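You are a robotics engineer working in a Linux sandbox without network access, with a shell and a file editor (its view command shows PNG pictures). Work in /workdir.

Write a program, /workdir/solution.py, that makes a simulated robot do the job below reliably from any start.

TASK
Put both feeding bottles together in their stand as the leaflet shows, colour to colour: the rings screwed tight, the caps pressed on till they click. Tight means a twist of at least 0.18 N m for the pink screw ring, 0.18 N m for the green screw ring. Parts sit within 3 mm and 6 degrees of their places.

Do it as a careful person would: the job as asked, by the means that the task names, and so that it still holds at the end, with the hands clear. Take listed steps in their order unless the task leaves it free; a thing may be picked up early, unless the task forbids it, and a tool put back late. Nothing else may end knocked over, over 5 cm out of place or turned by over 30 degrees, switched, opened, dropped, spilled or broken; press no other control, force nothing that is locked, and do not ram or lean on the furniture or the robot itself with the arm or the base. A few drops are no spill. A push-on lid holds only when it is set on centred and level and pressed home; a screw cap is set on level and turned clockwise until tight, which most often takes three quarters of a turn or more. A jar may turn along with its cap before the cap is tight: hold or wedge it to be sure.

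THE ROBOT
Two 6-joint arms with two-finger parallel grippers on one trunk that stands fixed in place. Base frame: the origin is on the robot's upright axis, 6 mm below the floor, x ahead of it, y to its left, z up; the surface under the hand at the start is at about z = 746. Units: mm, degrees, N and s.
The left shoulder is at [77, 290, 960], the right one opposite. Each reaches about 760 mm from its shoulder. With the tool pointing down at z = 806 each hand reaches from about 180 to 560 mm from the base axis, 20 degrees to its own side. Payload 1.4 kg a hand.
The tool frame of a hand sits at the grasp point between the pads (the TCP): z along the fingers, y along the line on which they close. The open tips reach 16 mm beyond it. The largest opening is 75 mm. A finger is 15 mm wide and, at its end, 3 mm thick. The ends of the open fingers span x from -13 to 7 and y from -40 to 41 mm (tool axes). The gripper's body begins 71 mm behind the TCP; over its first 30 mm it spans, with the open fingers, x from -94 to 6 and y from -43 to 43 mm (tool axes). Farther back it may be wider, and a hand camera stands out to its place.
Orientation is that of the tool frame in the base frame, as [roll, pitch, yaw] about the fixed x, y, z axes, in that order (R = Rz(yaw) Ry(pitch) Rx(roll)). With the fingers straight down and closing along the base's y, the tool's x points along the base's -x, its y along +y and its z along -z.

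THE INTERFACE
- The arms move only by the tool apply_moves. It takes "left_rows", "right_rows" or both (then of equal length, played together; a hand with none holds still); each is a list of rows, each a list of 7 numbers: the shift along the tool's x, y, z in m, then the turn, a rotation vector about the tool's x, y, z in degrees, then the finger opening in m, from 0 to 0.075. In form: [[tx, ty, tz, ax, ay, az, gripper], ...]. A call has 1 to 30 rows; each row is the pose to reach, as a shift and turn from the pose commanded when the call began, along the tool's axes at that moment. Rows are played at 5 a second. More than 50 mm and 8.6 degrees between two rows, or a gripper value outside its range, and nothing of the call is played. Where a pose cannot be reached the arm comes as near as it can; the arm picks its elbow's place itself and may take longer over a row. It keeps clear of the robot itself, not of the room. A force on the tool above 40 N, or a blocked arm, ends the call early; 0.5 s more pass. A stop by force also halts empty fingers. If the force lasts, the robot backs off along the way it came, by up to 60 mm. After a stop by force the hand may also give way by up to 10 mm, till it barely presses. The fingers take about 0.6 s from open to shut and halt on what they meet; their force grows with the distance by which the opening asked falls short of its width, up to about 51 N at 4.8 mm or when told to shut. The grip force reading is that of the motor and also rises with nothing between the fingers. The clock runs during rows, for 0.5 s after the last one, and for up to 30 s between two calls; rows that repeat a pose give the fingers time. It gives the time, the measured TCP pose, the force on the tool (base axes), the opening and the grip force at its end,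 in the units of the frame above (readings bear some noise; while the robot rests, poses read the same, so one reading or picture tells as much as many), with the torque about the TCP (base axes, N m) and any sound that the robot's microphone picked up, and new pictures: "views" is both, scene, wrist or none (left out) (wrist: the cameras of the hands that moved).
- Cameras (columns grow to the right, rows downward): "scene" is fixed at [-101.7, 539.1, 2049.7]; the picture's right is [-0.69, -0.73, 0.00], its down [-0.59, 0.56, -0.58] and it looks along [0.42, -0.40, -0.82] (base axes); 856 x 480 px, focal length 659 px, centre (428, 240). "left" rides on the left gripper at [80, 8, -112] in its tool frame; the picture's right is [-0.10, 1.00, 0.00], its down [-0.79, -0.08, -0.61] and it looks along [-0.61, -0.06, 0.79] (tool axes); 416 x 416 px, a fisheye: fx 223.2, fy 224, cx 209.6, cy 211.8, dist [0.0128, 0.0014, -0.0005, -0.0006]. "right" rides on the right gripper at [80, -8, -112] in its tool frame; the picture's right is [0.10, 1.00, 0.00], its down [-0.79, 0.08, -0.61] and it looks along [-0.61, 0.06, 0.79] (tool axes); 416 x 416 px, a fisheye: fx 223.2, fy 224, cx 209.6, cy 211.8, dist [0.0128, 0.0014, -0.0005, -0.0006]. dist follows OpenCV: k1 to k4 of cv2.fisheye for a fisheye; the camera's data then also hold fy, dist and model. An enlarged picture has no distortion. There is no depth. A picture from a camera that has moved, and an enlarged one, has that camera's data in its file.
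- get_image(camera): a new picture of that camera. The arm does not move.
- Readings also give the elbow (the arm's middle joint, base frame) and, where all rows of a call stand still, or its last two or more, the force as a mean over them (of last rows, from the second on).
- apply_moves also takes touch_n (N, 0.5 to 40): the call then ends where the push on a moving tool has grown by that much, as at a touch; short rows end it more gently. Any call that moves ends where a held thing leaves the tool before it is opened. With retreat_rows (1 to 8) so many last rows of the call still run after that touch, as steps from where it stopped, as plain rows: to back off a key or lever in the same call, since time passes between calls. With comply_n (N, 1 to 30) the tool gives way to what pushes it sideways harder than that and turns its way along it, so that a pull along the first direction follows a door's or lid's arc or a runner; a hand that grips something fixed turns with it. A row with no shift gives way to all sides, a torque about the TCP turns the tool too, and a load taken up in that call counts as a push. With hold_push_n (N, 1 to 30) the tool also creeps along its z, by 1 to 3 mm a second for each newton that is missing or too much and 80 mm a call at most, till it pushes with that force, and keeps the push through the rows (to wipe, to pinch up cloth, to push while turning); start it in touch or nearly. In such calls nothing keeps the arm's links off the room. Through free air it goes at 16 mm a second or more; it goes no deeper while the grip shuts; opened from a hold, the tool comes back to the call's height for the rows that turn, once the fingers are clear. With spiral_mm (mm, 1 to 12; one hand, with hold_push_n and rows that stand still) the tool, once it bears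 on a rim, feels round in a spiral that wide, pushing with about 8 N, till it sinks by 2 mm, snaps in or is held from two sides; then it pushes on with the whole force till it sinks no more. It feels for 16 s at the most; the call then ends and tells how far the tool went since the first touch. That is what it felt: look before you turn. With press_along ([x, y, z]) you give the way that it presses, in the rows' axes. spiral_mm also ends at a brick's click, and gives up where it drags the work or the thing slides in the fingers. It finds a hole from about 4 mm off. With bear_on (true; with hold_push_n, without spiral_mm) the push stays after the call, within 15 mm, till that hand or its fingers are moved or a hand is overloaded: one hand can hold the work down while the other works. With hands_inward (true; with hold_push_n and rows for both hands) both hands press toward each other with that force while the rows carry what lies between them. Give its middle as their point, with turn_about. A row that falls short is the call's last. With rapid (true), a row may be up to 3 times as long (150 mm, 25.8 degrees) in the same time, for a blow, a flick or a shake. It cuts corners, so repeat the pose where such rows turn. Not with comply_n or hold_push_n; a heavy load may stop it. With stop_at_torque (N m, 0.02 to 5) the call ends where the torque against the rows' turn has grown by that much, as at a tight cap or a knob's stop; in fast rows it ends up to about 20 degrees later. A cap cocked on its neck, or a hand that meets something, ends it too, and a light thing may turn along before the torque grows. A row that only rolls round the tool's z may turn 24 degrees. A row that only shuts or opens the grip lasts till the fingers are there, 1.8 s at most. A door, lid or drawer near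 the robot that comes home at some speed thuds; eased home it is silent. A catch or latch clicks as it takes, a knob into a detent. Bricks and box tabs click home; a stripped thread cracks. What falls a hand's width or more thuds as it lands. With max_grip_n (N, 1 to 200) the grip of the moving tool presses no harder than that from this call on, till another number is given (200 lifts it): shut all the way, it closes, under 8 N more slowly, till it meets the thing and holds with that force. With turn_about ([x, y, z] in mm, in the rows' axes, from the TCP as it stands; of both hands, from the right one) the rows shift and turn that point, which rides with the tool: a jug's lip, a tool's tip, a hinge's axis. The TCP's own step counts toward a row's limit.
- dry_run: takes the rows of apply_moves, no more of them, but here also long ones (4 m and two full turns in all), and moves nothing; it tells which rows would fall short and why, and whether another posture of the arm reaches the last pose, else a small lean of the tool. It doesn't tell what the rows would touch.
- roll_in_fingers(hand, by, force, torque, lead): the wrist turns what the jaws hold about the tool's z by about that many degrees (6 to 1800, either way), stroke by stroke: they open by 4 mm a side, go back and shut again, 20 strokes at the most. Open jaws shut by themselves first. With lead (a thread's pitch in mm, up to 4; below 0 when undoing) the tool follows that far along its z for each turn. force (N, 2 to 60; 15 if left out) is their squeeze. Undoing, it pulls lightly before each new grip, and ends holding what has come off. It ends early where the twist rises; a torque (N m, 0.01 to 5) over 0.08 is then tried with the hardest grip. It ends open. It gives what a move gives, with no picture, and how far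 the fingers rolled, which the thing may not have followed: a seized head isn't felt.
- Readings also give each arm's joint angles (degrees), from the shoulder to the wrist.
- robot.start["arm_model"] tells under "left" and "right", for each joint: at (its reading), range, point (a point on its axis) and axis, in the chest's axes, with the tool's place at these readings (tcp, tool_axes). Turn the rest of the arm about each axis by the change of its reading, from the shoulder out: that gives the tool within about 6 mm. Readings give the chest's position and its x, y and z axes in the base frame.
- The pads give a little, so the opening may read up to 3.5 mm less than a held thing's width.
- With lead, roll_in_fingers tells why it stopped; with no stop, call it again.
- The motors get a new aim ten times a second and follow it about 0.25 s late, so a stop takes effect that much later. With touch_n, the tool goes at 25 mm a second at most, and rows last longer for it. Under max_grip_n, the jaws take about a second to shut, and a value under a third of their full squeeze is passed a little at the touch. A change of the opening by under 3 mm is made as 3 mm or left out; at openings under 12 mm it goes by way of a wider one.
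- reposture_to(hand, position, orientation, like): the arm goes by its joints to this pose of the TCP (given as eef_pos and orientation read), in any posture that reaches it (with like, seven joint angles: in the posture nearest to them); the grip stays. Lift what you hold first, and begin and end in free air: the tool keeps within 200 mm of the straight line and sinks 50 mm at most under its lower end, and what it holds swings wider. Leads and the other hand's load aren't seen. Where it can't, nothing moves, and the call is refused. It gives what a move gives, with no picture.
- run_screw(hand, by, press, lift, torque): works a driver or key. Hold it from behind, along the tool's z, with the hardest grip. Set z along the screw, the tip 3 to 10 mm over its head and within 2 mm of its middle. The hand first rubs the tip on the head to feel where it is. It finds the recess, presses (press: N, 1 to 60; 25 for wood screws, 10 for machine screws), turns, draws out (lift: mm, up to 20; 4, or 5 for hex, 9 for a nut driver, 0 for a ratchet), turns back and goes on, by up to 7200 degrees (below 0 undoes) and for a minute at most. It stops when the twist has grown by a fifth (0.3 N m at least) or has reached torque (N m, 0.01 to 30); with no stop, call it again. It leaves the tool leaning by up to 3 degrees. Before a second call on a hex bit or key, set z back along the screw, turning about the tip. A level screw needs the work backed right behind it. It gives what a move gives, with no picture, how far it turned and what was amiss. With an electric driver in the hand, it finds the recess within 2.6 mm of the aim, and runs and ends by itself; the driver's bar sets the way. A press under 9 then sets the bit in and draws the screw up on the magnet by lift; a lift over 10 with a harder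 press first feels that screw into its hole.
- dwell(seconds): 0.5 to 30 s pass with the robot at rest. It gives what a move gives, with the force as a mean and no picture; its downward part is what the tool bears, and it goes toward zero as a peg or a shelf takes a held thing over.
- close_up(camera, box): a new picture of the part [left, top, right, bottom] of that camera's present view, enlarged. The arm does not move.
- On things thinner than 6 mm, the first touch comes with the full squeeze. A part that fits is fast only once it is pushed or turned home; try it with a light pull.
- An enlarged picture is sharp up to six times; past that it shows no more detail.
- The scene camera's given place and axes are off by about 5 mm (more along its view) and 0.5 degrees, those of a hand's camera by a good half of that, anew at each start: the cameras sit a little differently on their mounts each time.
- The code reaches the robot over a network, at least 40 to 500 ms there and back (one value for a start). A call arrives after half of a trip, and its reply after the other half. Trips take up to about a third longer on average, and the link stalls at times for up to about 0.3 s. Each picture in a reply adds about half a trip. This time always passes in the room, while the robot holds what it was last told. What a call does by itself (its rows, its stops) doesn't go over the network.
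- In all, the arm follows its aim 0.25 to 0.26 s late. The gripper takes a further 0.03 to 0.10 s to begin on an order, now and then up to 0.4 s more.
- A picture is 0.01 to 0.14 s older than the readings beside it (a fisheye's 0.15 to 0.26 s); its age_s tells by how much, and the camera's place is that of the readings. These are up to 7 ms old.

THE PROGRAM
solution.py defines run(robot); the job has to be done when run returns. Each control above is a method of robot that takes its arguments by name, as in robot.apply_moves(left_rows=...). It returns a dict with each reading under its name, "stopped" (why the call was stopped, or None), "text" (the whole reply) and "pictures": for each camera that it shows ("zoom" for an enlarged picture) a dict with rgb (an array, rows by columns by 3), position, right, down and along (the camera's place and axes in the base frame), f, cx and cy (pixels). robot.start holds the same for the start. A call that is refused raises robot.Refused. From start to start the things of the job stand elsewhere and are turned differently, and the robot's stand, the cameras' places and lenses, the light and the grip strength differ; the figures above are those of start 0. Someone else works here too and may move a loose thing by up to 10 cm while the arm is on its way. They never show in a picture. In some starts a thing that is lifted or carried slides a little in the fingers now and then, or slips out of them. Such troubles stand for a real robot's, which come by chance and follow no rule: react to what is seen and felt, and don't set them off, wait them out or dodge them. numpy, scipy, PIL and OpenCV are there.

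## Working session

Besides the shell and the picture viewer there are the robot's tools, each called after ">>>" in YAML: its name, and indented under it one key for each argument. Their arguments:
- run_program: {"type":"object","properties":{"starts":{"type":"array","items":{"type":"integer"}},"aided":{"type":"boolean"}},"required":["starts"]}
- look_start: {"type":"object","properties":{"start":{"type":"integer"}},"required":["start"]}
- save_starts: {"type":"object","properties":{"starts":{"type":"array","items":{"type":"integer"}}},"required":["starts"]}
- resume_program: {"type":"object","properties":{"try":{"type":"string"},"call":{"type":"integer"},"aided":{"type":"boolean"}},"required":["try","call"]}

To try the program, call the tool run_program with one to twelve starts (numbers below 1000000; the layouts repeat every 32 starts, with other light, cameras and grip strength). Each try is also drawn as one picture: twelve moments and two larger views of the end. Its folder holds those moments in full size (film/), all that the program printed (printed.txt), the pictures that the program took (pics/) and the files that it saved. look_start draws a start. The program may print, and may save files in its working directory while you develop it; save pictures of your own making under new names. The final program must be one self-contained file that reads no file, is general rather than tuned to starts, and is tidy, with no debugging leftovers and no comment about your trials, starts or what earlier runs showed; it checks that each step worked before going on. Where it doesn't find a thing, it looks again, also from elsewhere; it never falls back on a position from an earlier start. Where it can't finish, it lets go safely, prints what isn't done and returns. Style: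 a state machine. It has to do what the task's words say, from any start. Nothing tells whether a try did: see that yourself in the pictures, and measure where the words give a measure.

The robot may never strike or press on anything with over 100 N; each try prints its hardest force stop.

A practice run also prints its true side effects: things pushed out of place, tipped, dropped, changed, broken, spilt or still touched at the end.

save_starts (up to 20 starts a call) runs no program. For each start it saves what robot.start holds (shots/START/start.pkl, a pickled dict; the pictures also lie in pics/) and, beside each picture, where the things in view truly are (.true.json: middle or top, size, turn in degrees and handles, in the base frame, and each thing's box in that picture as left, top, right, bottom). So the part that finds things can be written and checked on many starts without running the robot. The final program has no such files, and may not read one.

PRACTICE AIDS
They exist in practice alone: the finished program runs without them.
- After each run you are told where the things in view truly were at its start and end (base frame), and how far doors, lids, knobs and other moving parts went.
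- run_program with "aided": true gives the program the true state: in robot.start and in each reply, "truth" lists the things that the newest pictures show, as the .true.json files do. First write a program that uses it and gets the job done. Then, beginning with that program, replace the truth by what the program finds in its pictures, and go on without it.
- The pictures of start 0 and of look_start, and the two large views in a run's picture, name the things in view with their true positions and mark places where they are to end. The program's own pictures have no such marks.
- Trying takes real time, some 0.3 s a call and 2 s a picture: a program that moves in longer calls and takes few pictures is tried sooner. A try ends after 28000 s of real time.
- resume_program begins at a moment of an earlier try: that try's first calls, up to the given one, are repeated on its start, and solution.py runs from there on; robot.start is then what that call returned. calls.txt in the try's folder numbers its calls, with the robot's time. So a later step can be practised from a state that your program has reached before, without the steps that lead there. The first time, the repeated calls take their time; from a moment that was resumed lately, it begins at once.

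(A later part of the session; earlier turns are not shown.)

```bash
cd /workdir; ls; wc -l src/*; cat dev/final.sh dev/build.sh; ls dev tools
```

```text
__pycache__
dev
exp
lay.txt
old
pics
runs
shots
solution.py
src
start0
tools
view
   128 src/10_geometry.py
   226 src/20_shapes.py
   274 src/30_vision.py
   170 src/40_kinematics.py
   185 src/50_arm.py
    34 src/55_parts.py
   270 src/60_world.py
   324 src/70_eyes.py
   375 src/80_planner.py
   469 src/90_job.py
  2455 total
cd /workdir; cat src/*.py | grep -v '# DEBUG$' > solution.py; python3 -m py_compile solution.py; wc solution.py
cd /workdir; cat src/*.py dev/hooks.py $2 > solution.py; python3 -m py_compile solution.py; [ -n "$1" ] && echo "$1" > dev/resume.txt; true
dev:
build.sh
final.sh
final_053.py
final_056.py
final_059.py
final_060.py
hooks.py
resume.txt
src_056
src_060
x_clear.py
x_drop.py
x_fall.py
x_roll.py
x_roll2.py
x_stop.py
x_teat.py

tools:
__pycache__
ba0.py
ba1.py
ba2.py
ba3.py
bias.py
calls.py
campose.py
colstat.py
dplot.py
ed.py
ends.py
fing.py
flip.py
glare.py
jan.py
k0.py
lay.py
layouts.py
layplot.py
lead.py
lead2.py
lead3.py
lead4.py
lead5.py
lg.sh
lib.py
lowstat.py
mont.py
mv.py
near.py
near2.py
near3.py
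neg.py
padoff.py
pics.py
plan0.py
planall.sh
plot.py
pr.sh
probe.py
prof2.py
proffit.py
replay.py
replay1021.py
replay181.py
rolllog.sh
rollmap.py
rollwhy.py
sh.sh
shelf.py
show.py
squash.py
squash2.py
st.py
t21.py
t21b.py
t21c.py
teat3.py
teatstat.py
teatstat2.py
teatstat3.py
tight.py
trace.py
variants.py
```

```bash
cd /workdir; cat src/90_job.py
```

```text
# ---------------------------------------------------------------- the job, as a state machine

# A picture or posture so odd that the reckoning fails counts as trouble, too.
MISHAPS = (Trouble, ArithmeticError, LookupError, ValueError, cv2.error)


class State(Enum):
    SURVEY = auto()
    CHOOSE = auto()
    SEARCH = auto()
    DRAG = auto()
    PICK = auto()
    LIFT = auto()
    CARRY = auto()
    SET_DOWN = auto()
    ALIGN = auto()
    LOWER = auto()
    SCREW = auto()
    CLAMP = auto()
    TIGHTEN = auto()
    PRESS = auto()
    RELEASE = auto()
    CHECK = auto()
    RECOVER = auto()
    INSPECT = auto()
    FINISH = auto()
    DONE = auto()


class Job:
    """Each state has a method of its name, which does a step, checks it and returns the next state."""
    # Tool poses from a shoulder: bearing to its own side, distance, height, tilt outward, lean and roll.
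    PARKED = (45, 270, 50, 10, 0, 0)
    LOOKOUTS = ((-20, 330, 100, 32, 0, 0), (-45, 270, 50, 8, 0, 0),
                (-50, 400, 60, 25, 10, -55), (15, 330, 60, 25, -10, 50))
    MOST_STATES, MOST_SETBACKS, MOST_SEARCHES, MOST_TRIES_A_HOLD = 1500, 12, 24, 3
    TIGHT = 0.4           # N m, with a margin over what is asked
    SCREW_PUSH = 10       # N; it also keeps the bottle from turning in its hole
    THREAD_TURN = 640     # degrees after which a ring should be down
    # Where a part is tried while it strikes its support (mm): toward the camera, which judges distance least well,
    # and aside.
    PROBES = ((0.7, 0), (2, 0), (-0.6, 0), (0.5, 1.4), (0.5, -1.4), (3.3, 0), (-1.9, 0))
    PRESS_PUSHES = (6, 12, 17, 21, 25, 29, 33)

    def __init__(self, robot):
        self.body = Body(robot)
        self.world = World(self.body.arms)
        self.eyes = Eyes(self.body, self.world)
        self.planner = Planner(self.world)
        self.move = self.spin = self.released = self.failed = None
        self.fewest_open = len(self.world.open_steps())
        self.setbacks = self.searches = self.tries = self.probe = 0
        self.state, self.inspected = State.SURVEY, False

    def run(self):
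        for count in itertools.count():
            if self.state is State.DONE:
                return
            spent = count > self.MOST_STATES or self.setbacks > self.MOST_SETBACKS
            if (spent and self.state in (State.CHOOSE, State.CARRY)) or self.setbacks > 2 * self.MOST_SETBACKS:
                self.state = State.FINISH
            self.state = self.step(self.state)

    def step(self, state):
        try:
            return getattr(self, state.name.lower())()
        except MISHAPS as trouble:
            print(f"{state.name.lower()}: {trouble}")
            self.setbacks += 1
            self.tries += 1
            if state is not State.RECOVER:
                self.failed = state
            return State.RECOVER

    @staticmethod
    def posture(arm, bearing, distance, height, tilt, lean, roll):
        return joint_angles(spin(Z, bearing * arm.side) @ shift((distance, 0, height)) @ spin(Y, 180 - tilt)
                            @ spin(X, lean * arm.side) @ spin(Z, roll * arm.side))

    def go(self, arm, angles):
        if norm(angles - arm.angles) > 4:
            arm.travel(self.planner.route(arm, angles))

    def park(self, arm):
        self.go(arm, self.posture(arm, *self.PARKED))

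    def go_over(self, opening):
        """Goes over the thing of the move. Tells whether it is still where the move was planned for."""
        arm, thing, grip = self.move.arm, self.move.thing, self.move.grip
        planned, arm.gap = thing.pose @ grip, opening
        self.park(self.world.other(arm))
        self.go(arm, arm.angles_for(shift(self.planner.way_up(thing)) @ planned))
        self.world.stir(thing.carrier or thing)
        self.eyes.review(arm)
        if LOST in (thing.state, (thing.carrier or thing).state) or not alike(planned, thing.pose @ grip, 12, 8):
            return False
        arm.way_out = shift(self.planner.way_up(thing)) @ thing.pose @ grip
        arm.settle(arm.way_out, tolerance=4)
        return True

    def look_toward(self, spot):
        """Looks at a spot on the table from a new place."""
        arm = min(self.world.arms,
                  key=lambda arm: norm(spot - arm.shoulder[:2, 3]) + 200 * (self.planner.random.random() + arm.dazzled))
        self.park(self.world.other(arm))
        self.go(arm, self.planner.lookout(arm, self.eyes.lenses[arm].mount, np.r_[spot, self.world.table.height]))
        self.eyes.review(arm)

    def rests(self):
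        """Poses for the load on the table. As tries fail, it keeps its tilt, and then is let go a little higher."""
        overdue = self.tries - self.MOST_TRIES_A_HOLD
        return raised(self.planner.rests(self.move.arm.load, as_it_is=overdue > 0), 4 * np.clip(overdue - 2, 0, 5))

    def goal(self):
        """Where the load is to come to rest."""
        move = self.move
        return (move.arm.load.seat_on(move.support) if move.support else move.rest) @ self.spin

    def tool_over_goal(self, height):
        tool = raised(self.goal(), height) @ inverse(self.move.arm.hold)
        toward_camera = unit((apply(tool, CAMERA_BALLS[0, :3]) - self.goal()[:3, 3]) * [1, 1, 0])
        return shift(np.dot(self.PROBES[self.probe], [toward_camera, np.cross(Z, toward_camera)])) @ tool

    def settle_load(self, height, **options):
        """Brings the point of the load that first meets its support over its goal."""
        arm, part = self.move.arm, self.move.arm.load.part
        arm.settle(self.tool_over_goal(height), point=apply(arm.hold, part.guide * Z), **options)

    def load_height(self):
        return (self.move.arm.load.pose - self.goal())[2, 3]

    def check_thing(self, strict=False):
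        """Measures where the thing is that is to be taken."""
        arm, thing = self.move.arm, self.move.thing
        if not self.eyes.confirm(self.eyes.look_at(arm, thing), thing, strict):
            thing.become(LOST)
            raise Trouble(f"the {thing} is no longer in front of the fingers")

    def check_load(self, view, **options):
        """Measures how the load is held. It has to be seen before it goes into its place."""
        if not view.arm.holds() or (not self.eyes.find_in_hand(view, **options) and self.move.support):
            raise Trouble(f"the {view.arm.load} is not in the hand as it should be")

    def looks_entered(self):
        """Whether a soft load has truly gone down over its support, and not just given way in the fingers."""
        arm, part, before = self.move.arm, self.move.arm.load.part, self.move.arm.hold
        view = self.eyes.look_at(arm, arm.load, self.move.support)
        self.eyes.confirm(view, self.move.support)
        self.check_load(view)
        if not alike(before, arm.hold, np.inf, 8):
            raise Trouble(f"the {arm.load} has tipped in the fingers")
        return self.load_height() < part.release + 2.8

    def clicked(self):
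        return any("snap" in sound for sound in self.body.sounds)

    def is_down(self, ring):
        return ring.turned >= self.THREAD_TURN * (1 if ring.proud < 2.5 else 2)

    # ------------------------------------------------------------ the states

    def survey(self):
        """Looks over the table from high up with both cameras."""
        for arm in self.body.arms:
            arm.travel([self.posture(arm, *self.PARKED)])
        for arm in self.body.arms:
            for lookout in self.LOOKOUTS:
                arm.travel([self.posture(arm, *lookout)])
                self.eyes.review(arm)
            arm.travel([self.posture(arm, *self.PARKED)])
        return State.CHOOSE

    def choose(self):
        """Plans the next move for the first step of the leaflet that is not done."""
        world, planner = self.world, self.planner
        world.note_seated()
        steps = world.open_steps()
        if len(steps) < self.fewest_open:
            self.fewest_open, self.setbacks = len(steps), 0
        if not steps:
            return State.FINISH if self.inspected else State.INSPECT
        if world.lost():
            return State.SEARCH if self.searches < self.MOST_SEARCHES else State.FINISH
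        planner.note_table()
        planner.daring = self.setbacks
        self.eyes.clues, self.eyes.thorough = {}, False
        kind = steps[0][0]
        begun = [rider for bottle in world.bottles for rider in bottle.riders
                 if rider.kind == kind and (kind, bottle) in steps]
        moves = [planner.regrip(rider, kind == "ring" and not self.is_down(rider)) for rider in begun]
        if len(steps) == len(world.parts):
            moves = planner.rescue()
        wanted = [(thing, support) for thing in world.parts for support in world.places_for(thing)
                  if thing.kind == kind and thing.state == LOOSE and not thing.sits_on(support)]
        moves = moves or [planner.transfer(thing, support) for thing, support in wanted]
        if all(move.cost == np.inf for move in moves):
            for thing, _ in wanted:
                thing.become(LOST)
            raise Trouble(f"no way was found to handle a {kind}")
        self.move, self.inspected = min(moves, key=lambda move: move.cost), False
        return State.PICK if self.move.drags is None else State.DRAG

    def search(self):
        """Looks for a lost thing from a new place: at a clue, ever farther round where it was, or anywhere."""
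        lost, random = self.world.lost(), self.planner.random
        spot = random.uniform((250, -500), (700, 500))
        if self.searches % 3 < 2 and lost[0].colour in self.eyes.clues:
            spot = self.eyes.clues.pop(lost[0].colour)[:2]
        elif self.searches < self.MOST_SEARCHES / 2 and lost[0].pose is not None:
            spot = lost[0].middle[:2] + random.normal(0, 20 * self.searches, 2)
        self.searches += 1
        self.eyes.thorough = self.searches > 2
        self.look_toward(spot)
        if len(self.world.lost()) < len(lost):
            self.searches = 0
        return State.CHOOSE

    def drag(self):
        """Rolls or shoves a thing with the shut fingers, as it cannot be taken where it is."""
        arm, thing, grip = self.move.arm, self.move.thing, self.move.grip
        if self.go_over(opening=0):
            arm.line(thing.pose @ grip, pace=6)
            arm.way_out = shift(self.move.drags[-1]) @ arm.way_out
            arm.line(*(shift(self.move.drags) @ thing.pose @ grip), pace=6)
            arm.back_out()
            thing.become(LOST)
        return State.CHOOSE

    def pick(self):
        """Takes hold of a thing."""
        arm, thing, grip = self.move.arm, self.move.thing, self.move.grip
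        self.tries = 0
        self.body.sounds.clear()
        if not self.go_over(thing.part.opening):
            return State.CHOOSE
        if thing.state == LOOSE:
            self.check_thing(strict=self.setbacks < self.MOST_SETBACKS / 2)
        arm.line(raised(thing.pose @ grip, 2))
        self.check_thing()
        arm.settle(thing.pose @ grip, point=PAD)
        arm.shut(thing.part.squeeze)
        width = 2 * thing.shape.radius_at(apply(grip, PAD)[2])
        if not min(thing.part.squashes) * width - 7 < arm.opening < width + 5:
            raise Trouble(f"the fingers shut to {arm.opening} mm on the {thing}")
        if thing.state == SEATED and not self.is_down(thing):
            arm.take(thing)
            return State.SCREW if thing.kind == "ring" else State.PRESS
        if thing.state == SEATED:
            self.move.support = self.world.stand
        arm.take(thing.carrier or thing)
        return State.LIFT

    def lift(self):
        arm, thing, load = self.move.arm, self.move.thing, self.move.arm.load
        before, arm.way_out = load.pose, shift(self.planner.way_up(load)) @ arm.tool
        arm.back_out()
        if not arm.holds():
            raise Trouble(f"the {load} did not come along")
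        if load is thing:
            return State.CARRY
        view = self.eyes.look_at(arm, load, self.world.stand)
        if self.eyes.find_in_hand(view) or not self.eyes.fit(view, load, before, doubt_of(2, 2, 2, 2, 2, 2)).good:
            return State.CLAMP
        arm.take(thing)
        self.world.lay(load, before, 0)
        self.move.support, thing.turned = load, 0.0
        raise Trouble(f"the {thing} came off its bottle")

    def carry(self):
        """Takes the load over its place, and looks at both."""
        move, arm, self.probe = self.move, self.move.arm, 0
        if self.tries >= self.MOST_TRIES_A_HOLD or move.support not in self.world.places_for(arm.load):
            move.support = None
        if move.support:
            places = [arm.load.seat_on(move.support)]
        elif self.tries or move.rest is None:
            places = self.rests()
        else:
            places = [move.rest]
        move.rest, self.spin = self.planner.placing(arm, places, bool(move.support))
        hover = arm.load.part.hover if move.support else RISE
        planned = self.tool_over_goal(hover)
        self.go(arm, arm.angles_for(planned))
        if move.support:
            self.world.stir(move.support)
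        self.eyes.review(arm)
        self.check_load(self.eyes.look_at(arm, arm.load))
        if ((move.support and move.support not in self.world.places_for(arm.load))
                or not alike(planned, self.tool_over_goal(hover), 15, 10)):
            raise Trouble(f"the {arm.load} or its place has shifted")
        arm.way_out = self.tool_over_goal(hover)
        self.settle_load(hover, tolerance=3)
        return State.ALIGN if move.support else State.SET_DOWN

    def set_down(self):
        """Lowers the load onto the table."""
        self.move.arm.line(self.tool_over_goal(6))
        self.move.arm.settle(self.tool_over_goal(0), tolerance=1.2)
        return State.RELEASE

    def align(self):
        """Lines the load up by eye just over its support."""
        arm, support, part = self.move.arm, self.move.support, self.move.arm.load.part
        arm.line(self.tool_over_goal(part.entry + 11))
        for _ in range(3):
            view, before = self.eyes.look_at(arm, arm.load, support), arm.tool
            self.eyes.confirm(view, support)
            self.check_load(view, most_swing=8)  # half hidden in its support, it can look more tilted than it is
            self.settle_load(part.entry + 4, tolerance=0.8)
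            if alike(before, arm.tool, 14, 4):
                break
        return State.LOWER

    def lower(self):
        """Lowers the load into its place: gently at first, to feel whether it enters."""
        arm, part = self.move.arm, self.move.arm.load.part
        entered = max(part.entry - 7, part.release)
        self.settle_load(entered, tolerance=1.3, tries=3)
        down = self.load_height() < entered + 3.7
        if down and part.bears:
            arm.line(self.tool_over_goal(part.release - 2), pace=5)
            down = self.load_height() < max(entered - 1, part.release + 4)
        elif down:
            self.settle_load(part.release, tolerance=1.3, tries=3)
            down = self.load_height() < part.release + 2.8 and (arm.load.kind != "teat" or self.looks_entered())
        if down:
            return {"ring": State.SCREW, "cap": State.PRESS}.get(arm.load.kind, State.RELEASE)
        if self.probe + 1 == len(self.PROBES):
            raise Trouble(f"the {arm.load} does not go down into its place")
        self.probe += 1
        return State.ALIGN

    def screw(self):
        """Turns a ring by one stroke while pushing its bottle into the stand."""
        arm, ring = self.move.arm, self.move.thing
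        step, before = 4, arm.tool
        path = self.planner.stroke(arm, pose(self.move.support.pose[:3, :3], ring.pose[:3, 3]), step)
        push = self.SCREW_PUSH * (1.6 if ring.turned > self.THREAD_TURN else 1)
        arm.follow([path[0], path[0], *path], push, rest=2)
        ring.turned += -heading((arm.tool @ inverse(before))[:3, 0]) % 360
        return State.RELEASE

    def clamp(self):
        """Holds the bottle out by its ring, and takes its foot with the other hand."""
        arm, bottle = self.move.arm, self.move.arm.load
        holder = self.world.other(arm)
        frame, grip = self.planner.meeting(arm)
        self.go(arm, arm.angles_for(frame @ inverse(arm.hold)))
        self.check_load(self.eyes.look_at(arm, bottle))
        holder.gap = WIDE_OPEN
        self.go(holder, holder.angles_for(bottle.pose @ grip @ shift(-RISE * Z)))
        holder.way_out = holder.tool
        view = self.eyes.look_at(holder, bottle)
        fit = self.eyes.fit(view, bottle, bottle.pose, doubt_of(4, 4, 4, 2, 2, 2))
        target = (fit.pose if fit.good else bottle.pose) @ grip
        holder.settle(target @ shift(-RISE * Z), tolerance=3)
        holder.line(target)
        holder.settle(target, tolerance=1.5)
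        holder.shut(40)
        if not 44 < holder.opening < 56:
            raise Trouble(f"the foot of the {bottle} is not in the hand")
        return State.TIGHTEN

    def tighten(self):
        """Turns the ring in small steps till the hand on the bottle feels the twist."""
        arm, ring, bottle = self.move.arm, self.move.thing, self.move.arm.load
        holder, frame = self.world.other(arm), bottle.pose
        holder.relax()

        def twist():
            force, torque = holder.wrench[:3], holder.wrench[3:]
            return -frame[:3, 2] @ (torque + np.cross(holder.tool[:3, 3] - frame[:3, 3], force) / 1000)

        idle = twist()
        for angles in self.planner.stroke(arm, frame, 2)[1:]:
            arm.follow([angles], rest=0)
            if twist() - max(idle, 0) > self.TIGHT:
                ring.fast = True
                break
        else:
            ring.turned = self.THREAD_TURN - 200
        arm.relax()
        holder.open(WIDE_OPEN)
        holder.back_out()
        self.park(holder)
        return State.CARRY

    def press(self):
        """Pushes a cap harder and harder till it clicks."""
        arm, cap = self.move.arm, self.move.thing
        arm.shut(40)
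        height = arm.tool[2, 3]
        for push in self.PRESS_PUSHES:
            arm.follow([arm.angles], push)
            if self.clicked():
                return State.RELEASE
            if height - arm.tool[2, 3] > 8 + 0.8 * push:
                break
        raise Trouble(f"the {cap} did not click")

    def release(self):
        arm, self.released = self.move.arm, self.move.arm.load
        self.released.become(LOST)
        self.released.fast |= self.released.kind == "cap" and self.clicked()
        arm.open(self.move.thing.part.opening)
        arm.way_out = raised(arm.tool, CLEAR)
        arm.back_out()
        return State.CHECK

    def check(self):
        """Looks how the thing that was let go has come to rest."""
        arm, support, thing = self.move.arm, self.move.support, self.released
        if support:
            self.world.stir(support)
            thing.become(LOOSE)
            view = self.eyes.look_at(arm, thing, support)
            self.eyes.confirm(view, support)
            if not self.eyes.find_at(view, thing, thing.seat_on(support)) or not thing.sits_on(support):
                thing.become(LOST)
                raise Trouble(f"the {thing} does not sit in its place")
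        else:
            self.eyes.review(arm)
        return State.CHOOSE

    def recover(self):
        """Frees the hands after trouble. What is still held and free to be carried is put in its place anew."""
        carrying = self.failed in (State.LIFT, State.CARRY, State.SET_DOWN, State.ALIGN,
                                   State.LOWER, State.CLAMP, State.TIGHTEN)
        for arm in sorted(self.body.arms, key=lambda arm: bool(arm.load)):
            arm.get_in_step()
            if arm.load:
                arm.play([arm.command], rest=4)
            if arm.load and not (carrying and arm.holds()):
                self.move.support = None if carrying else self.move.support
                return State.RELEASE
            if not arm.load and not arm.gap:
                arm.open(WIDE_OPEN)
            arm.back_out()
            if self.world.other(arm).load:
                self.park(arm)
        return State.CARRY if any(arm.load for arm in self.body.arms) else State.CHOOSE

    def inspect(self):
        """Looks at the finished bottles once more."""
        self.inspected = True
        self.look_toward(self.world.stand.middle[:2])
        return State.CHOOSE

    def finish(self):
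        """Lets go of what is still held, takes the hands away and tells what is left undone."""
        for arm in sorted(self.body.arms, key=lambda arm: bool(arm.load)):
            with suppress(*MISHAPS):
                arm.get_in_step()
                if arm.load:
                    self.move.support = None
                    self.move.rest, self.spin = self.planner.placing(arm, self.rests(), False)
                    self.go(arm, arm.angles_for(self.tool_over_goal(RISE)))
                    self.set_down()
            with suppress(*MISHAPS):
                arm.open(WIDE_OPEN)
                arm.back_out()
                self.park(arm)
        undone = [f"the {kind} step of the {bottle}" for kind, bottle in self.world.open_steps()]
        print("Not done: " + ", ".join(undone) if undone else "Both bottles are put together in their stand.")
        return State.DONE


def run(robot):
    Job(robot).run()
```

```bash
cd /workdir; cat src/70_eyes.py src/55_parts.py
```

```text
# ---------------------------------------------------------------- looking

class View(Picture):
    """A picture from a hand's camera, placed by what is known of its arm."""

    def __init__(self, shot, arm, table_tint):
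        axes = Rotation.from_matrix(np.c_[shot["right"], shot["down"], shot["along"]]).as_matrix()
        self.arm, self.mount = arm, inverse(arm.shoulder @ tool_frame(arm.readings)) @ pose(axes, shot["position"])
        super().__init__(shot, arm.camera(self.mount), table_tint)

    @property
    def eye(self):
        return self.place[:3, 3]

    @cached_property
    def _slopes(self):
        return self.arm.camera_slopes(self.mount)

    def slopes_at(self, point):
        """How something seen at a point moves with the arm's errors."""
        return lever(point - self.eye) @ self._slopes

    def refresh(self):
        self.place = self.arm.camera(self.mount)


class Eyes:
    """Takes pictures, and keeps the world's things and the arms' errors in line with them."""
    NEAR = 330
    DAZZLING = 135  # brightness of the table in a picture

    def __init__(self, body, world):
        self.body, self.world = body, world
        self.lenses = {arm: View(body.robot.start["pictures"][arm.name], arm, None) for arm in body.arms}
        self.postures = {arm: arm.readings for arm in body.arms}
        self.clues, self.thorough = {}, False

    def _view(self, arm, shot):
        kept, fresh = np.ones(len(arm.errors)), np.zeros(len(arm.errors))
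        kept[arm.PLAY] = np.exp(-norm(arm.readings - self.postures[arm]) / 30)
        fresh[arm.PLAY] = arm.PLAY_SIZE * np.sqrt(1 - kept[arm.PLAY] ** 2)
        self.world.belief.loosen(arm, doubt_of(fresh), kept)
        arm.nudge((kept - 1) * arm.errors)
        self.postures[arm] = arm.readings
        return View(shot, arm, self.lenses[arm].table_tint)

    def wide(self, arm):
        view = self._view(arm, self.body.call("get_image", camera=arm.name)["pictures"][arm.name])
        if view.table_tint is None:
            spots = np.array(list(itertools.product(range(380, 580, 15), range(-350, 351, 20),
                                                    [self.world.table.height])))
            pixels = view.project(spots[~self.world.hidden(view.eye, spots)])
            pixels = pixels[view.shows(pixels)]
            view.table_tint = self.lenses[arm].table_tint = commonest_tint(view.rgb, pixels)
            arm.dazzled = bool(np.median(sample(view.rgb, pixels).mean(axis=1)) > self.DAZZLING)
        return view

    def close(self, arm, points, margin=15):
        """An enlarged picture of some points, with a margin round them."""
        lens = self.lenses[arm]
        lens.refresh()
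        size = lens.rgb.shape[0]
        pixels = np.clip(lens.project(points), 0, size)
        scale = lens.scale(points.mean(axis=0))
        half = int(np.clip(max(np.ptp(pixels, axis=0).max() / 2 + margin * scale, 70 * scale), size / 12, size / 3))
        middle = np.clip((pixels.min(axis=0) + pixels.max(axis=0)) / 2, half, size - half).astype(int)
        reply = self.body.call("close_up", camera=arm.name, box=np.r_[middle - half, middle + half].tolist())
        return self._view(arm, reply["pictures"]["zoom"])

    def look_at(self, arm, thing, support=None):
        """An enlarged picture of a thing and of what is near it of its support."""
        points = apply(thing.pose, thing.shape.corners)
        if support:
            more = apply(support.pose, support.shape.corners)
            points = np.vstack([points, more[norm(more - thing.pose[:3, 3], axis=1) < 90]])
        return self.close(arm, points)

    def fit(self, view, thing, guess, doubt, shape=None):
        backdrop = view.burnt * (view.arm.dazzled and thing.colour != "grey")
        for other in self.world.parts:
            if other is not thing and other.colour == thing.colour and other.state != LOST:
                backdrop |= view.cover(apply(other.pose, other.shape.painted))
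        fingers = hand_balls(1, view.arm.opening)[:ON_FINGERS]

        def blends(points):
            mirrored = (cdist(points, apply(view.arm.tool, fingers[:, :3])) - fingers[:, 3]).min(axis=1) < 5
            return mirrored | (sample(backdrop, view.project(points)) > 0)

        if thing.kind == "tube" and self.world.in_a_bottle(apply(guess, 70 * Z)):
            shape = SHAPES["tube's head"]
        return fit_shape(view, shape or thing.shape, thing.colour, guess, doubt,
                         lambda points: self.world.hidden(view.eye, points, [thing]), blends)

    def measure(self, view, thing, slack=1):
        """Fits a thing near where it is believed to be."""
        doubt = self.world.belief.doubt_about({**thing.slopes, view.arm: -view.slopes_at(thing.pose[:3, 3])})
        carry = lever(thing.pose[:3, 3] - thing.middle)
        return self.fit(view, thing, thing.pose, doubt + slack ** 2 * carry @ carry.T)

    @staticmethod
    def _trust(view, thing, fit):
        """The weight of a fit, allowing for the flaws of the shapes."""
        middle = apply(fit.pose, thing.shape.middle)
        depth, carry = np.r_[0.007 * (middle - view.eye), 0, 0, 0], lever(fit.pose[:3, 3] - middle)
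        flaws = ((doubt_of(0.25, 0.25, 0.25, 1, 1, 1) + np.outer(depth, depth))
                 * (60 if thing.colour == "grey" else 9 if thing.carrier else 1))
        flaws[:3, :3] += np.eye(3) * (0.3 / view.scale(middle)) ** 2
        return np.linalg.solve(np.eye(6) + fit.weight @ carry @ flaws @ carry.T, fit.weight)

    def learn(self, view, thing, fit):
        """Corrects the thing and the arm by a fit."""
        slopes = {**thing.slopes, view.arm: -view.slopes_at(fit.pose[:3, 3])}
        self.world.belief.correct(slopes, step_between(thing.pose, fit.pose), self._trust(view, thing, fit))
        view.refresh()

    def confirm(self, view, thing, strict=False):
        """Learns from a thing if the picture shows it where it is believed to be. False where it is missing there."""
        fit, close = self.measure(view, thing), view.fisheye is None
        if close and not fit.good:
            self.world.stir(thing.carrier or thing)
            fit = max(fit, self.measure(view, thing, slack=2), key=lambda one: one.merit)
        if fit.good and (close or fit.seen > 0.4):
            self.learn(view, thing, fit)
        steady = thing.carrier or thing is self.world.stand
        return (fit.good or fit.seen < 0.4
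                or (close and ((fit.likely and not strict) or bool(steady and fit.support > 0.35))))

    def review(self, arm):
        """Checks the things in view against a new picture, and looks in it for those that are lost."""
        view = self.wide(arm)
        loose = sorted((t for t in self.world.things if t.state == LOOSE), key=lambda t: norm(t.middle - view.eye))
        tops = [t.riders[-1] for t in loose if t.riders and not self.world.lost()]  # a lost part may hide them
        missing = [t for t in loose + tops if not self.confirm(view, t) and t is not self.world.leaflet]
        for thing in missing:
            near = norm(thing.middle - view.eye) < self.NEAR
            if near and (thing.carrier or thing).state == LOOSE and not self.confirm(self.look_at(arm, thing), thing):
                thing.become(LOST)
        view.refresh()
        self.search(view)
        return view

    def _fit_about(self, view, thing, frame, spreads):
        """The best fit about at a pose; in a thorough search, a part may also be perched there askew or end for end."""
        def fit_from(guess, spread):
            carry = lever(guess[:3, 3] - apply(guess, pivot))
            return self.fit(view, thing, guess, carry @ doubt_of(*[spread] * 3, *[1.5 * spread] * 3) @ carry.T)

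        pivot = thing.part.holds[0] * Z if thing.kind in PARTS else thing.shape.middle
        fits = [fit_from(frame, spread) for spread in spreads]
        if self.thorough and thing.kind in PARTS:
            fits += [fit_from(raised(frame @ about(pivot, tilt), rise), 6)
                     for tilt in circle(28, 0, 6) for rise in (5, 25)]
            fits.append(fit_from(end_for_end(thing.shape, max(fits, key=lambda one: one.merit).pose), 2))
        return max(fits, key=lambda one: one.merit + 0.05 * (one is fits[0] and not self.thorough))

    def find_at(self, view, thing, frame):
        """Looks for a thing about at a pose, however it is propped up there. Tells whether it is found."""
        fit = self._fit_about(view, thing, frame, (2, 6))
        if fit.good or (fit.likely and alike(fit.pose, frame, 6, 5)):
            self.world.put(thing, fit.pose)
            self.learn(view, thing, fit)
            return True
        return False

    def find_in_hand(self, view, most_swing=180):
        """Measures how the load sits between the fingers, where it may have swung so far. Tells whether it is found."""
        arm, thing = view.arm, view.arm.load
        pad = apply(arm.tool, PAD)

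        def doubt_at(frame, *deviations):
            carry = lever(frame[:3, 3] - pad) @ np.kron(np.eye(2), arm.tool[:3, :3])
            return carry @ doubt_of(*deviations) @ carry.T

        def fits(spread, swung):
            guess = about(pad, swung * arm.tool[:3, 1]) @ thing.pose
            doubt = spread ** 2 * doubt_at(guess, 2, 1, 2, 1.5, 3, 1.5)
            return [self.fit(view, thing, guess, doubt, Squashed(thing.shape, share)) for share in thing.part.squashes]

        fit = max(fits(0.7, 0), key=lambda one: one.merit)
        for swung in (0, 25, -25, 50, -50):
            if fit.support < (0.72 if swung else 0.9):
                others = [one for one in fits(3, swung) if alike(one.pose, thing.pose, np.inf, most_swing)]
                fit = max([fit, *others], key=lambda one: one.merit + 0.06 * (one is fit))
        if fit.good:
            miss, weight = step_between(thing.pose, fit.pose), self._trust(view, thing, fit)
            doubt = doubt_at(thing.pose, 0.7, 1.2, 0.7, 1, 2, 1)
            doubt *= max(1, surprise_of(miss, weight, doubt) / 8) ** 2
            step = np.linalg.solve(np.linalg.inv(doubt) + weight, weight @ miss)
            arm.hold = inverse(arm.tool) @ nudged(thing.pose, step)
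            arm.nudge(0)
        return fit.good or (fit.likely and alike(fit.pose, thing.pose, 8, 8))

    def search(self, view):
        """Looks in a picture for the things that are lost. What has their colour but can't be made out is a clue."""
        for colour in ("wood", "pink", "green", "blue", "amber", "grey"):
            free = self._free(view, [self.world.stand] if self.thorough and colour != "amber" else [])
            for blob, spot in self._blobs(view, colour, free):
                lost = {t.kind: t for t in self.world.things
                        if t.state == LOST and t.colour == colour and t.kind != "leaflet"}
                fallen = [thing for thing in lost.values()
                          if self.thorough and thing.pose is not None and thing.kind in PARTS]
                if (not self._identify(view, blob, free, lost.values(), False)
                        and not self._identify(view, blob, free, fallen, True)):
                    self.clues[colour] = spot
        if self.world.leaflet.state == LOST:
            self._find_leaflet(view)
        for thing in self.world.lost():
            if thing.pose is not None:
                self._find_again(view, thing)

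    def _find_again(self, view, thing):
        """Looks for a lost part where it was, and where it belongs."""
        for frame in [thing.seat_on(support) for support in self.world.places_for(thing)] + [thing.pose]:
            if self._fit_about(view, thing, frame, (3.5,)).support > 0.45:
                found = self.find_at(self.close(view.arm, apply(frame, thing.shape.corners), 25), thing, frame)
                view.refresh()
                if found:
                    return self.world.note_seated()

    def _free(self, view, ignored):
        """A mask of the pixels that no known thing covers."""
        covered = np.zeros(view.rgb.shape[:2], np.uint8)
        for thing in self.world.things:
            if thing.state != LOST and thing not in [self.world.leaflet, *ignored]:
                covered |= view.cover(apply(thing.pose, thing.shape.pieces))
        return 1 - cv2.dilate(covered, np.ones((3, 3), np.uint8))

    def _blobs(self, view, colour, free):
        """Free patches of a lost thing's colour that lie on the table, with their spots there, the largest first."""
        world = self.world
        if not any(thing.state == LOST and thing.colour == colour for thing in world.things):
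            return
        share = view.colour("wood") / 2 + view.colour("amber") if colour in ("wood", "amber") else view.colour(colour)
        mask = np.uint8(share > 0.5) & free
        _, labels, stats, centres = cv2.connectedComponentsWithStats(mask, connectivity=4)
        for label in 1 + np.argsort(-stats[1:, cv2.CC_STAT_AREA]):
            spot = view.on_level(centres[label], world.table.height + 30)
            area = stats[label, cv2.CC_STAT_AREA] / view.scale(spot) ** 2
            if 350 < area < 40000 and 100 < spot[0] < 950 and abs(spot[1]) < 800:
                blob = np.uint8(labels == label)
                around = cv2.dilate(blob, np.ones((3, 3), np.uint8), iterations=int(15 * view.scale(spot)) + 2) > blob
                if view.colour("table")[around].mean() > 0.2:
                    border = cv2.findContours(blob, cv2.RETR_EXTERNAL, cv2.CHAIN_APPROX_SIMPLE)[0]
                    yield cv2.drawContours(blob, border, -1, 1, -1), spot

    def _lay_over(self, view, blob, free, shape, tilt, bearing):
        """How well a resting shape can cover a blob, and its pose when it does."""
        def centre_of(mask):
            moments = cv2.moments(mask, True)
            return np.array([moments["m10"], moments["m01"]]) / max(moments["m00"], 1)

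        frame = shift(self.world.table.height * Z) @ resting(shape, tilt, bearing)
        paint = apply(frame, shape.painted.mean(axis=(0, 1)))
        spot = view.on_level(centre_of(blob), paint[2])
        frame = shift(spot - paint) @ frame
        frame = shift(spot - view.on_level(centre_of(view.cover(apply(frame, shape.painted))), paint[2])) @ frame
        cover = view.cover(apply(frame, shape.painted)) & (free | blob)
        return cv2.countNonZero(cover & blob) / cv2.countNonZero(cover | blob), frame

    def _fit_new(self, view, thing, tilt, guess, slack):
        """Fits a thing that rests on the table at that tilt, in about the guessed direction from the camera."""
        frame = shift(self.world.table.height * Z) @ resting(thing.shape, tilt, bearing_of(guess, tilt))
        middle = view.on_level(view.project(apply(guess, thing.shape.middle)), apply(frame, thing.shape.middle)[2])
        frame = shift(middle * [1, 1, 0]) @ frame
        turning = 10 if tilt % 180 or thing not in self.world.parts else 1
        doubt = self.world.belief.doubt_about({self.world.table: World.RISE, view.arm: -view.slopes_at(middle)})
        weight = np.linalg.inv(doubt + doubt_of(200, 200, 2 * slack, 1.5 * slack, 1.5 * slack, turning))
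        ray = unit(middle - view.eye)
        weight[:3, :3] += (np.eye(3) - np.outer(ray, ray)) / (2 + thing.shape.size / 10) ** 2
        carry = lever(frame[:3, 3] - middle)
        doubt = carry @ np.linalg.inv(weight) @ carry.T
        fit = self.fit(view, thing, frame, doubt)
        fit.support -= max(surprise_of(step_between(frame, fit.pose), fit.weight, doubt) - 15, 0) / 150
        return fit

    def _identify(self, view, blob, free, things, propped):
        """Tells whether a blob is one of the things, and notes how that rests or is propped up."""
        guesses, slack = [], 8 if propped else 1
        for thing in things:
            for tilt in range(0, 181, 30) if propped else thing.shape.rests:
                bearings = range(0, 360, 15) if tilt % 180 or thing not in self.world.parts else [0]
                laid = sorted((self._lay_over(view, blob, free, thing.shape, tilt, bearing) for bearing in bearings),
                              key=lambda one: -one[0])
                guesses += [(overlap, thing, tilt, frame) for overlap, frame in laid[:4]]
        least = max([0.55] + [guess[0] for guess in guesses]) - 0.22
        rough = [(self._fit_new(view, thing, tilt, frame, slack), thing, tilt)
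                 for overlap, thing, tilt, frame in guesses if overlap > least]
        rough = sorted((one for one in rough if one[0].merit > 0.55 and one[0].seen > 0.55),
                       key=lambda one: -one[0].merit)
        if not rough:
            return False
        close = self.close(view.arm, apply(rough[0][0].pose, rough[0][1].shape.corners), 25)
        guesses = [(thing, tilt, fit.pose) for fit, thing, tilt in rough]
        guesses += [(thing, 180 - tilt, end_for_end(thing.shape, frame))
                    for thing, tilt, frame in guesses if tilt and (propped or 180 - tilt in thing.shape.rests)]
        fit, thing, tilt = max(((self._fit_new(close, thing, tilt, frame, slack), thing, tilt)
                                for thing, tilt, frame in guesses),
                               key=lambda one: one[0].merit + 0.04 * (one[2] == 0))
        if fit.support < (0.8 if propped or tilt == 180 else 0.72) or fit.seen < (0.75 if propped else 0.55):
            return False
        if propped:
            self.world.put(thing, fit.pose)
        else:
            self.world.lay(thing, fit.pose, tilt)
        self.learn(close, thing, fit)
        view.refresh()
        return True

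    def _find_leaflet(self, view):
        """Finds the leaflet by its lower edges; it faces the robot from behind the parts."""
        leaflet = self.world.leaflet
        edges = leaflet.shape.outline(view.eye, leaflet.colour, 20)
        x, y, bearing = np.mgrid[480:800:8, -450:451:12, -21:22:3].reshape(3, -1)
        frames = shift(np.c_[x, y, np.full(len(x), self.world.table.height)]) @ spin(Z, bearing)
        inside, outside = (np.array_split(view.project(apply(frames, edges.points + way * edges.outward)), 4)
                           for way in (-14, 14))
        scores = [(sample(view.colour("grey"), a) * sample(view.colour("table"), b) * view.shows(a)).sum(axis=1)
                  for a, b in zip(inside, outside)]
        fit = self.fit(view, leaflet, frames[np.argmax(np.concatenate(scores))], doubt_of(8, 8, 2, 1, 1, 2))
        if fit.support > 0.7 and fit.seen > 0.55 and fit.weight[1, 1] > 0.5:
            self.world.lay(leaflet, fit.pose, 0)
            self.learn(view, leaflet, fit)


# ---------------------------------------------------------------- how the parts are handled

@dataclass
class Part:
    """How a kind of part is held and put on its support, which is the stand or a bottle (mm and N)."""
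    colour: str      # None where it has the colour of its bottle
    seat: float      # height of its underside over that of its support once it is in place
    holds: tuple     # heights on its axis where the pads may take it, the best first
    opening: float   # of the fingers, before and after they hold it
    squeeze: float   # grip force
    hover: float     # height over its seat at which it is clear of its support
    entry: float     # height over its seat at which it would strike its support unless it is lined up well
    release: float   # height over its seat to which it is lowered
    bears: bool      # whether it then bears on its support, or has still to sink into place
    leeway: tuple    # how far aside, how high and how tilted it may be seen and still count as seated
    guide: float = 0  # height on its axis of what has to enter its support
    squashes: tuple = (1,)  # shares of its width to which the fingers may narrow it


# In the order of the leaflet.
PARTS = {
    "bottle": Part(None, seat=8, holds=(86, 45), opening=75, squeeze=30,
                   hover=52, entry=29, release=0, bears=True, leeway=(12, 8, 7)),
    "tube": Part("blue", seat=28, holds=(101, 66), opening=64, squeeze=20,
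                 hover=116, entry=18, release=8, bears=False, leeway=(4, 3.5, 8), guide=90),
    "teat": Part("amber", seat=132, holds=(16,), opening=58, squeeze=6,
                 hover=38, entry=9, release=3, bears=False, leeway=(3.5, 2.5, 6), squashes=(0.7, 0.78, 0.86, 0.94)),
    "ring": Part(None, seat=113.3, holds=(12.5, 16), opening=75, squeeze=30,
                 hover=74, entry=21.5, release=5.5, bears=True, leeway=(4, 9, 7)),
    "cap": Part(None, seat=130, holds=(19,), opening=75, squeeze=14,
                hover=58, entry=7, release=3, bears=True, leeway=(3.5, 5, 6), squashes=(0.93, 0.97, 1)),
}
```

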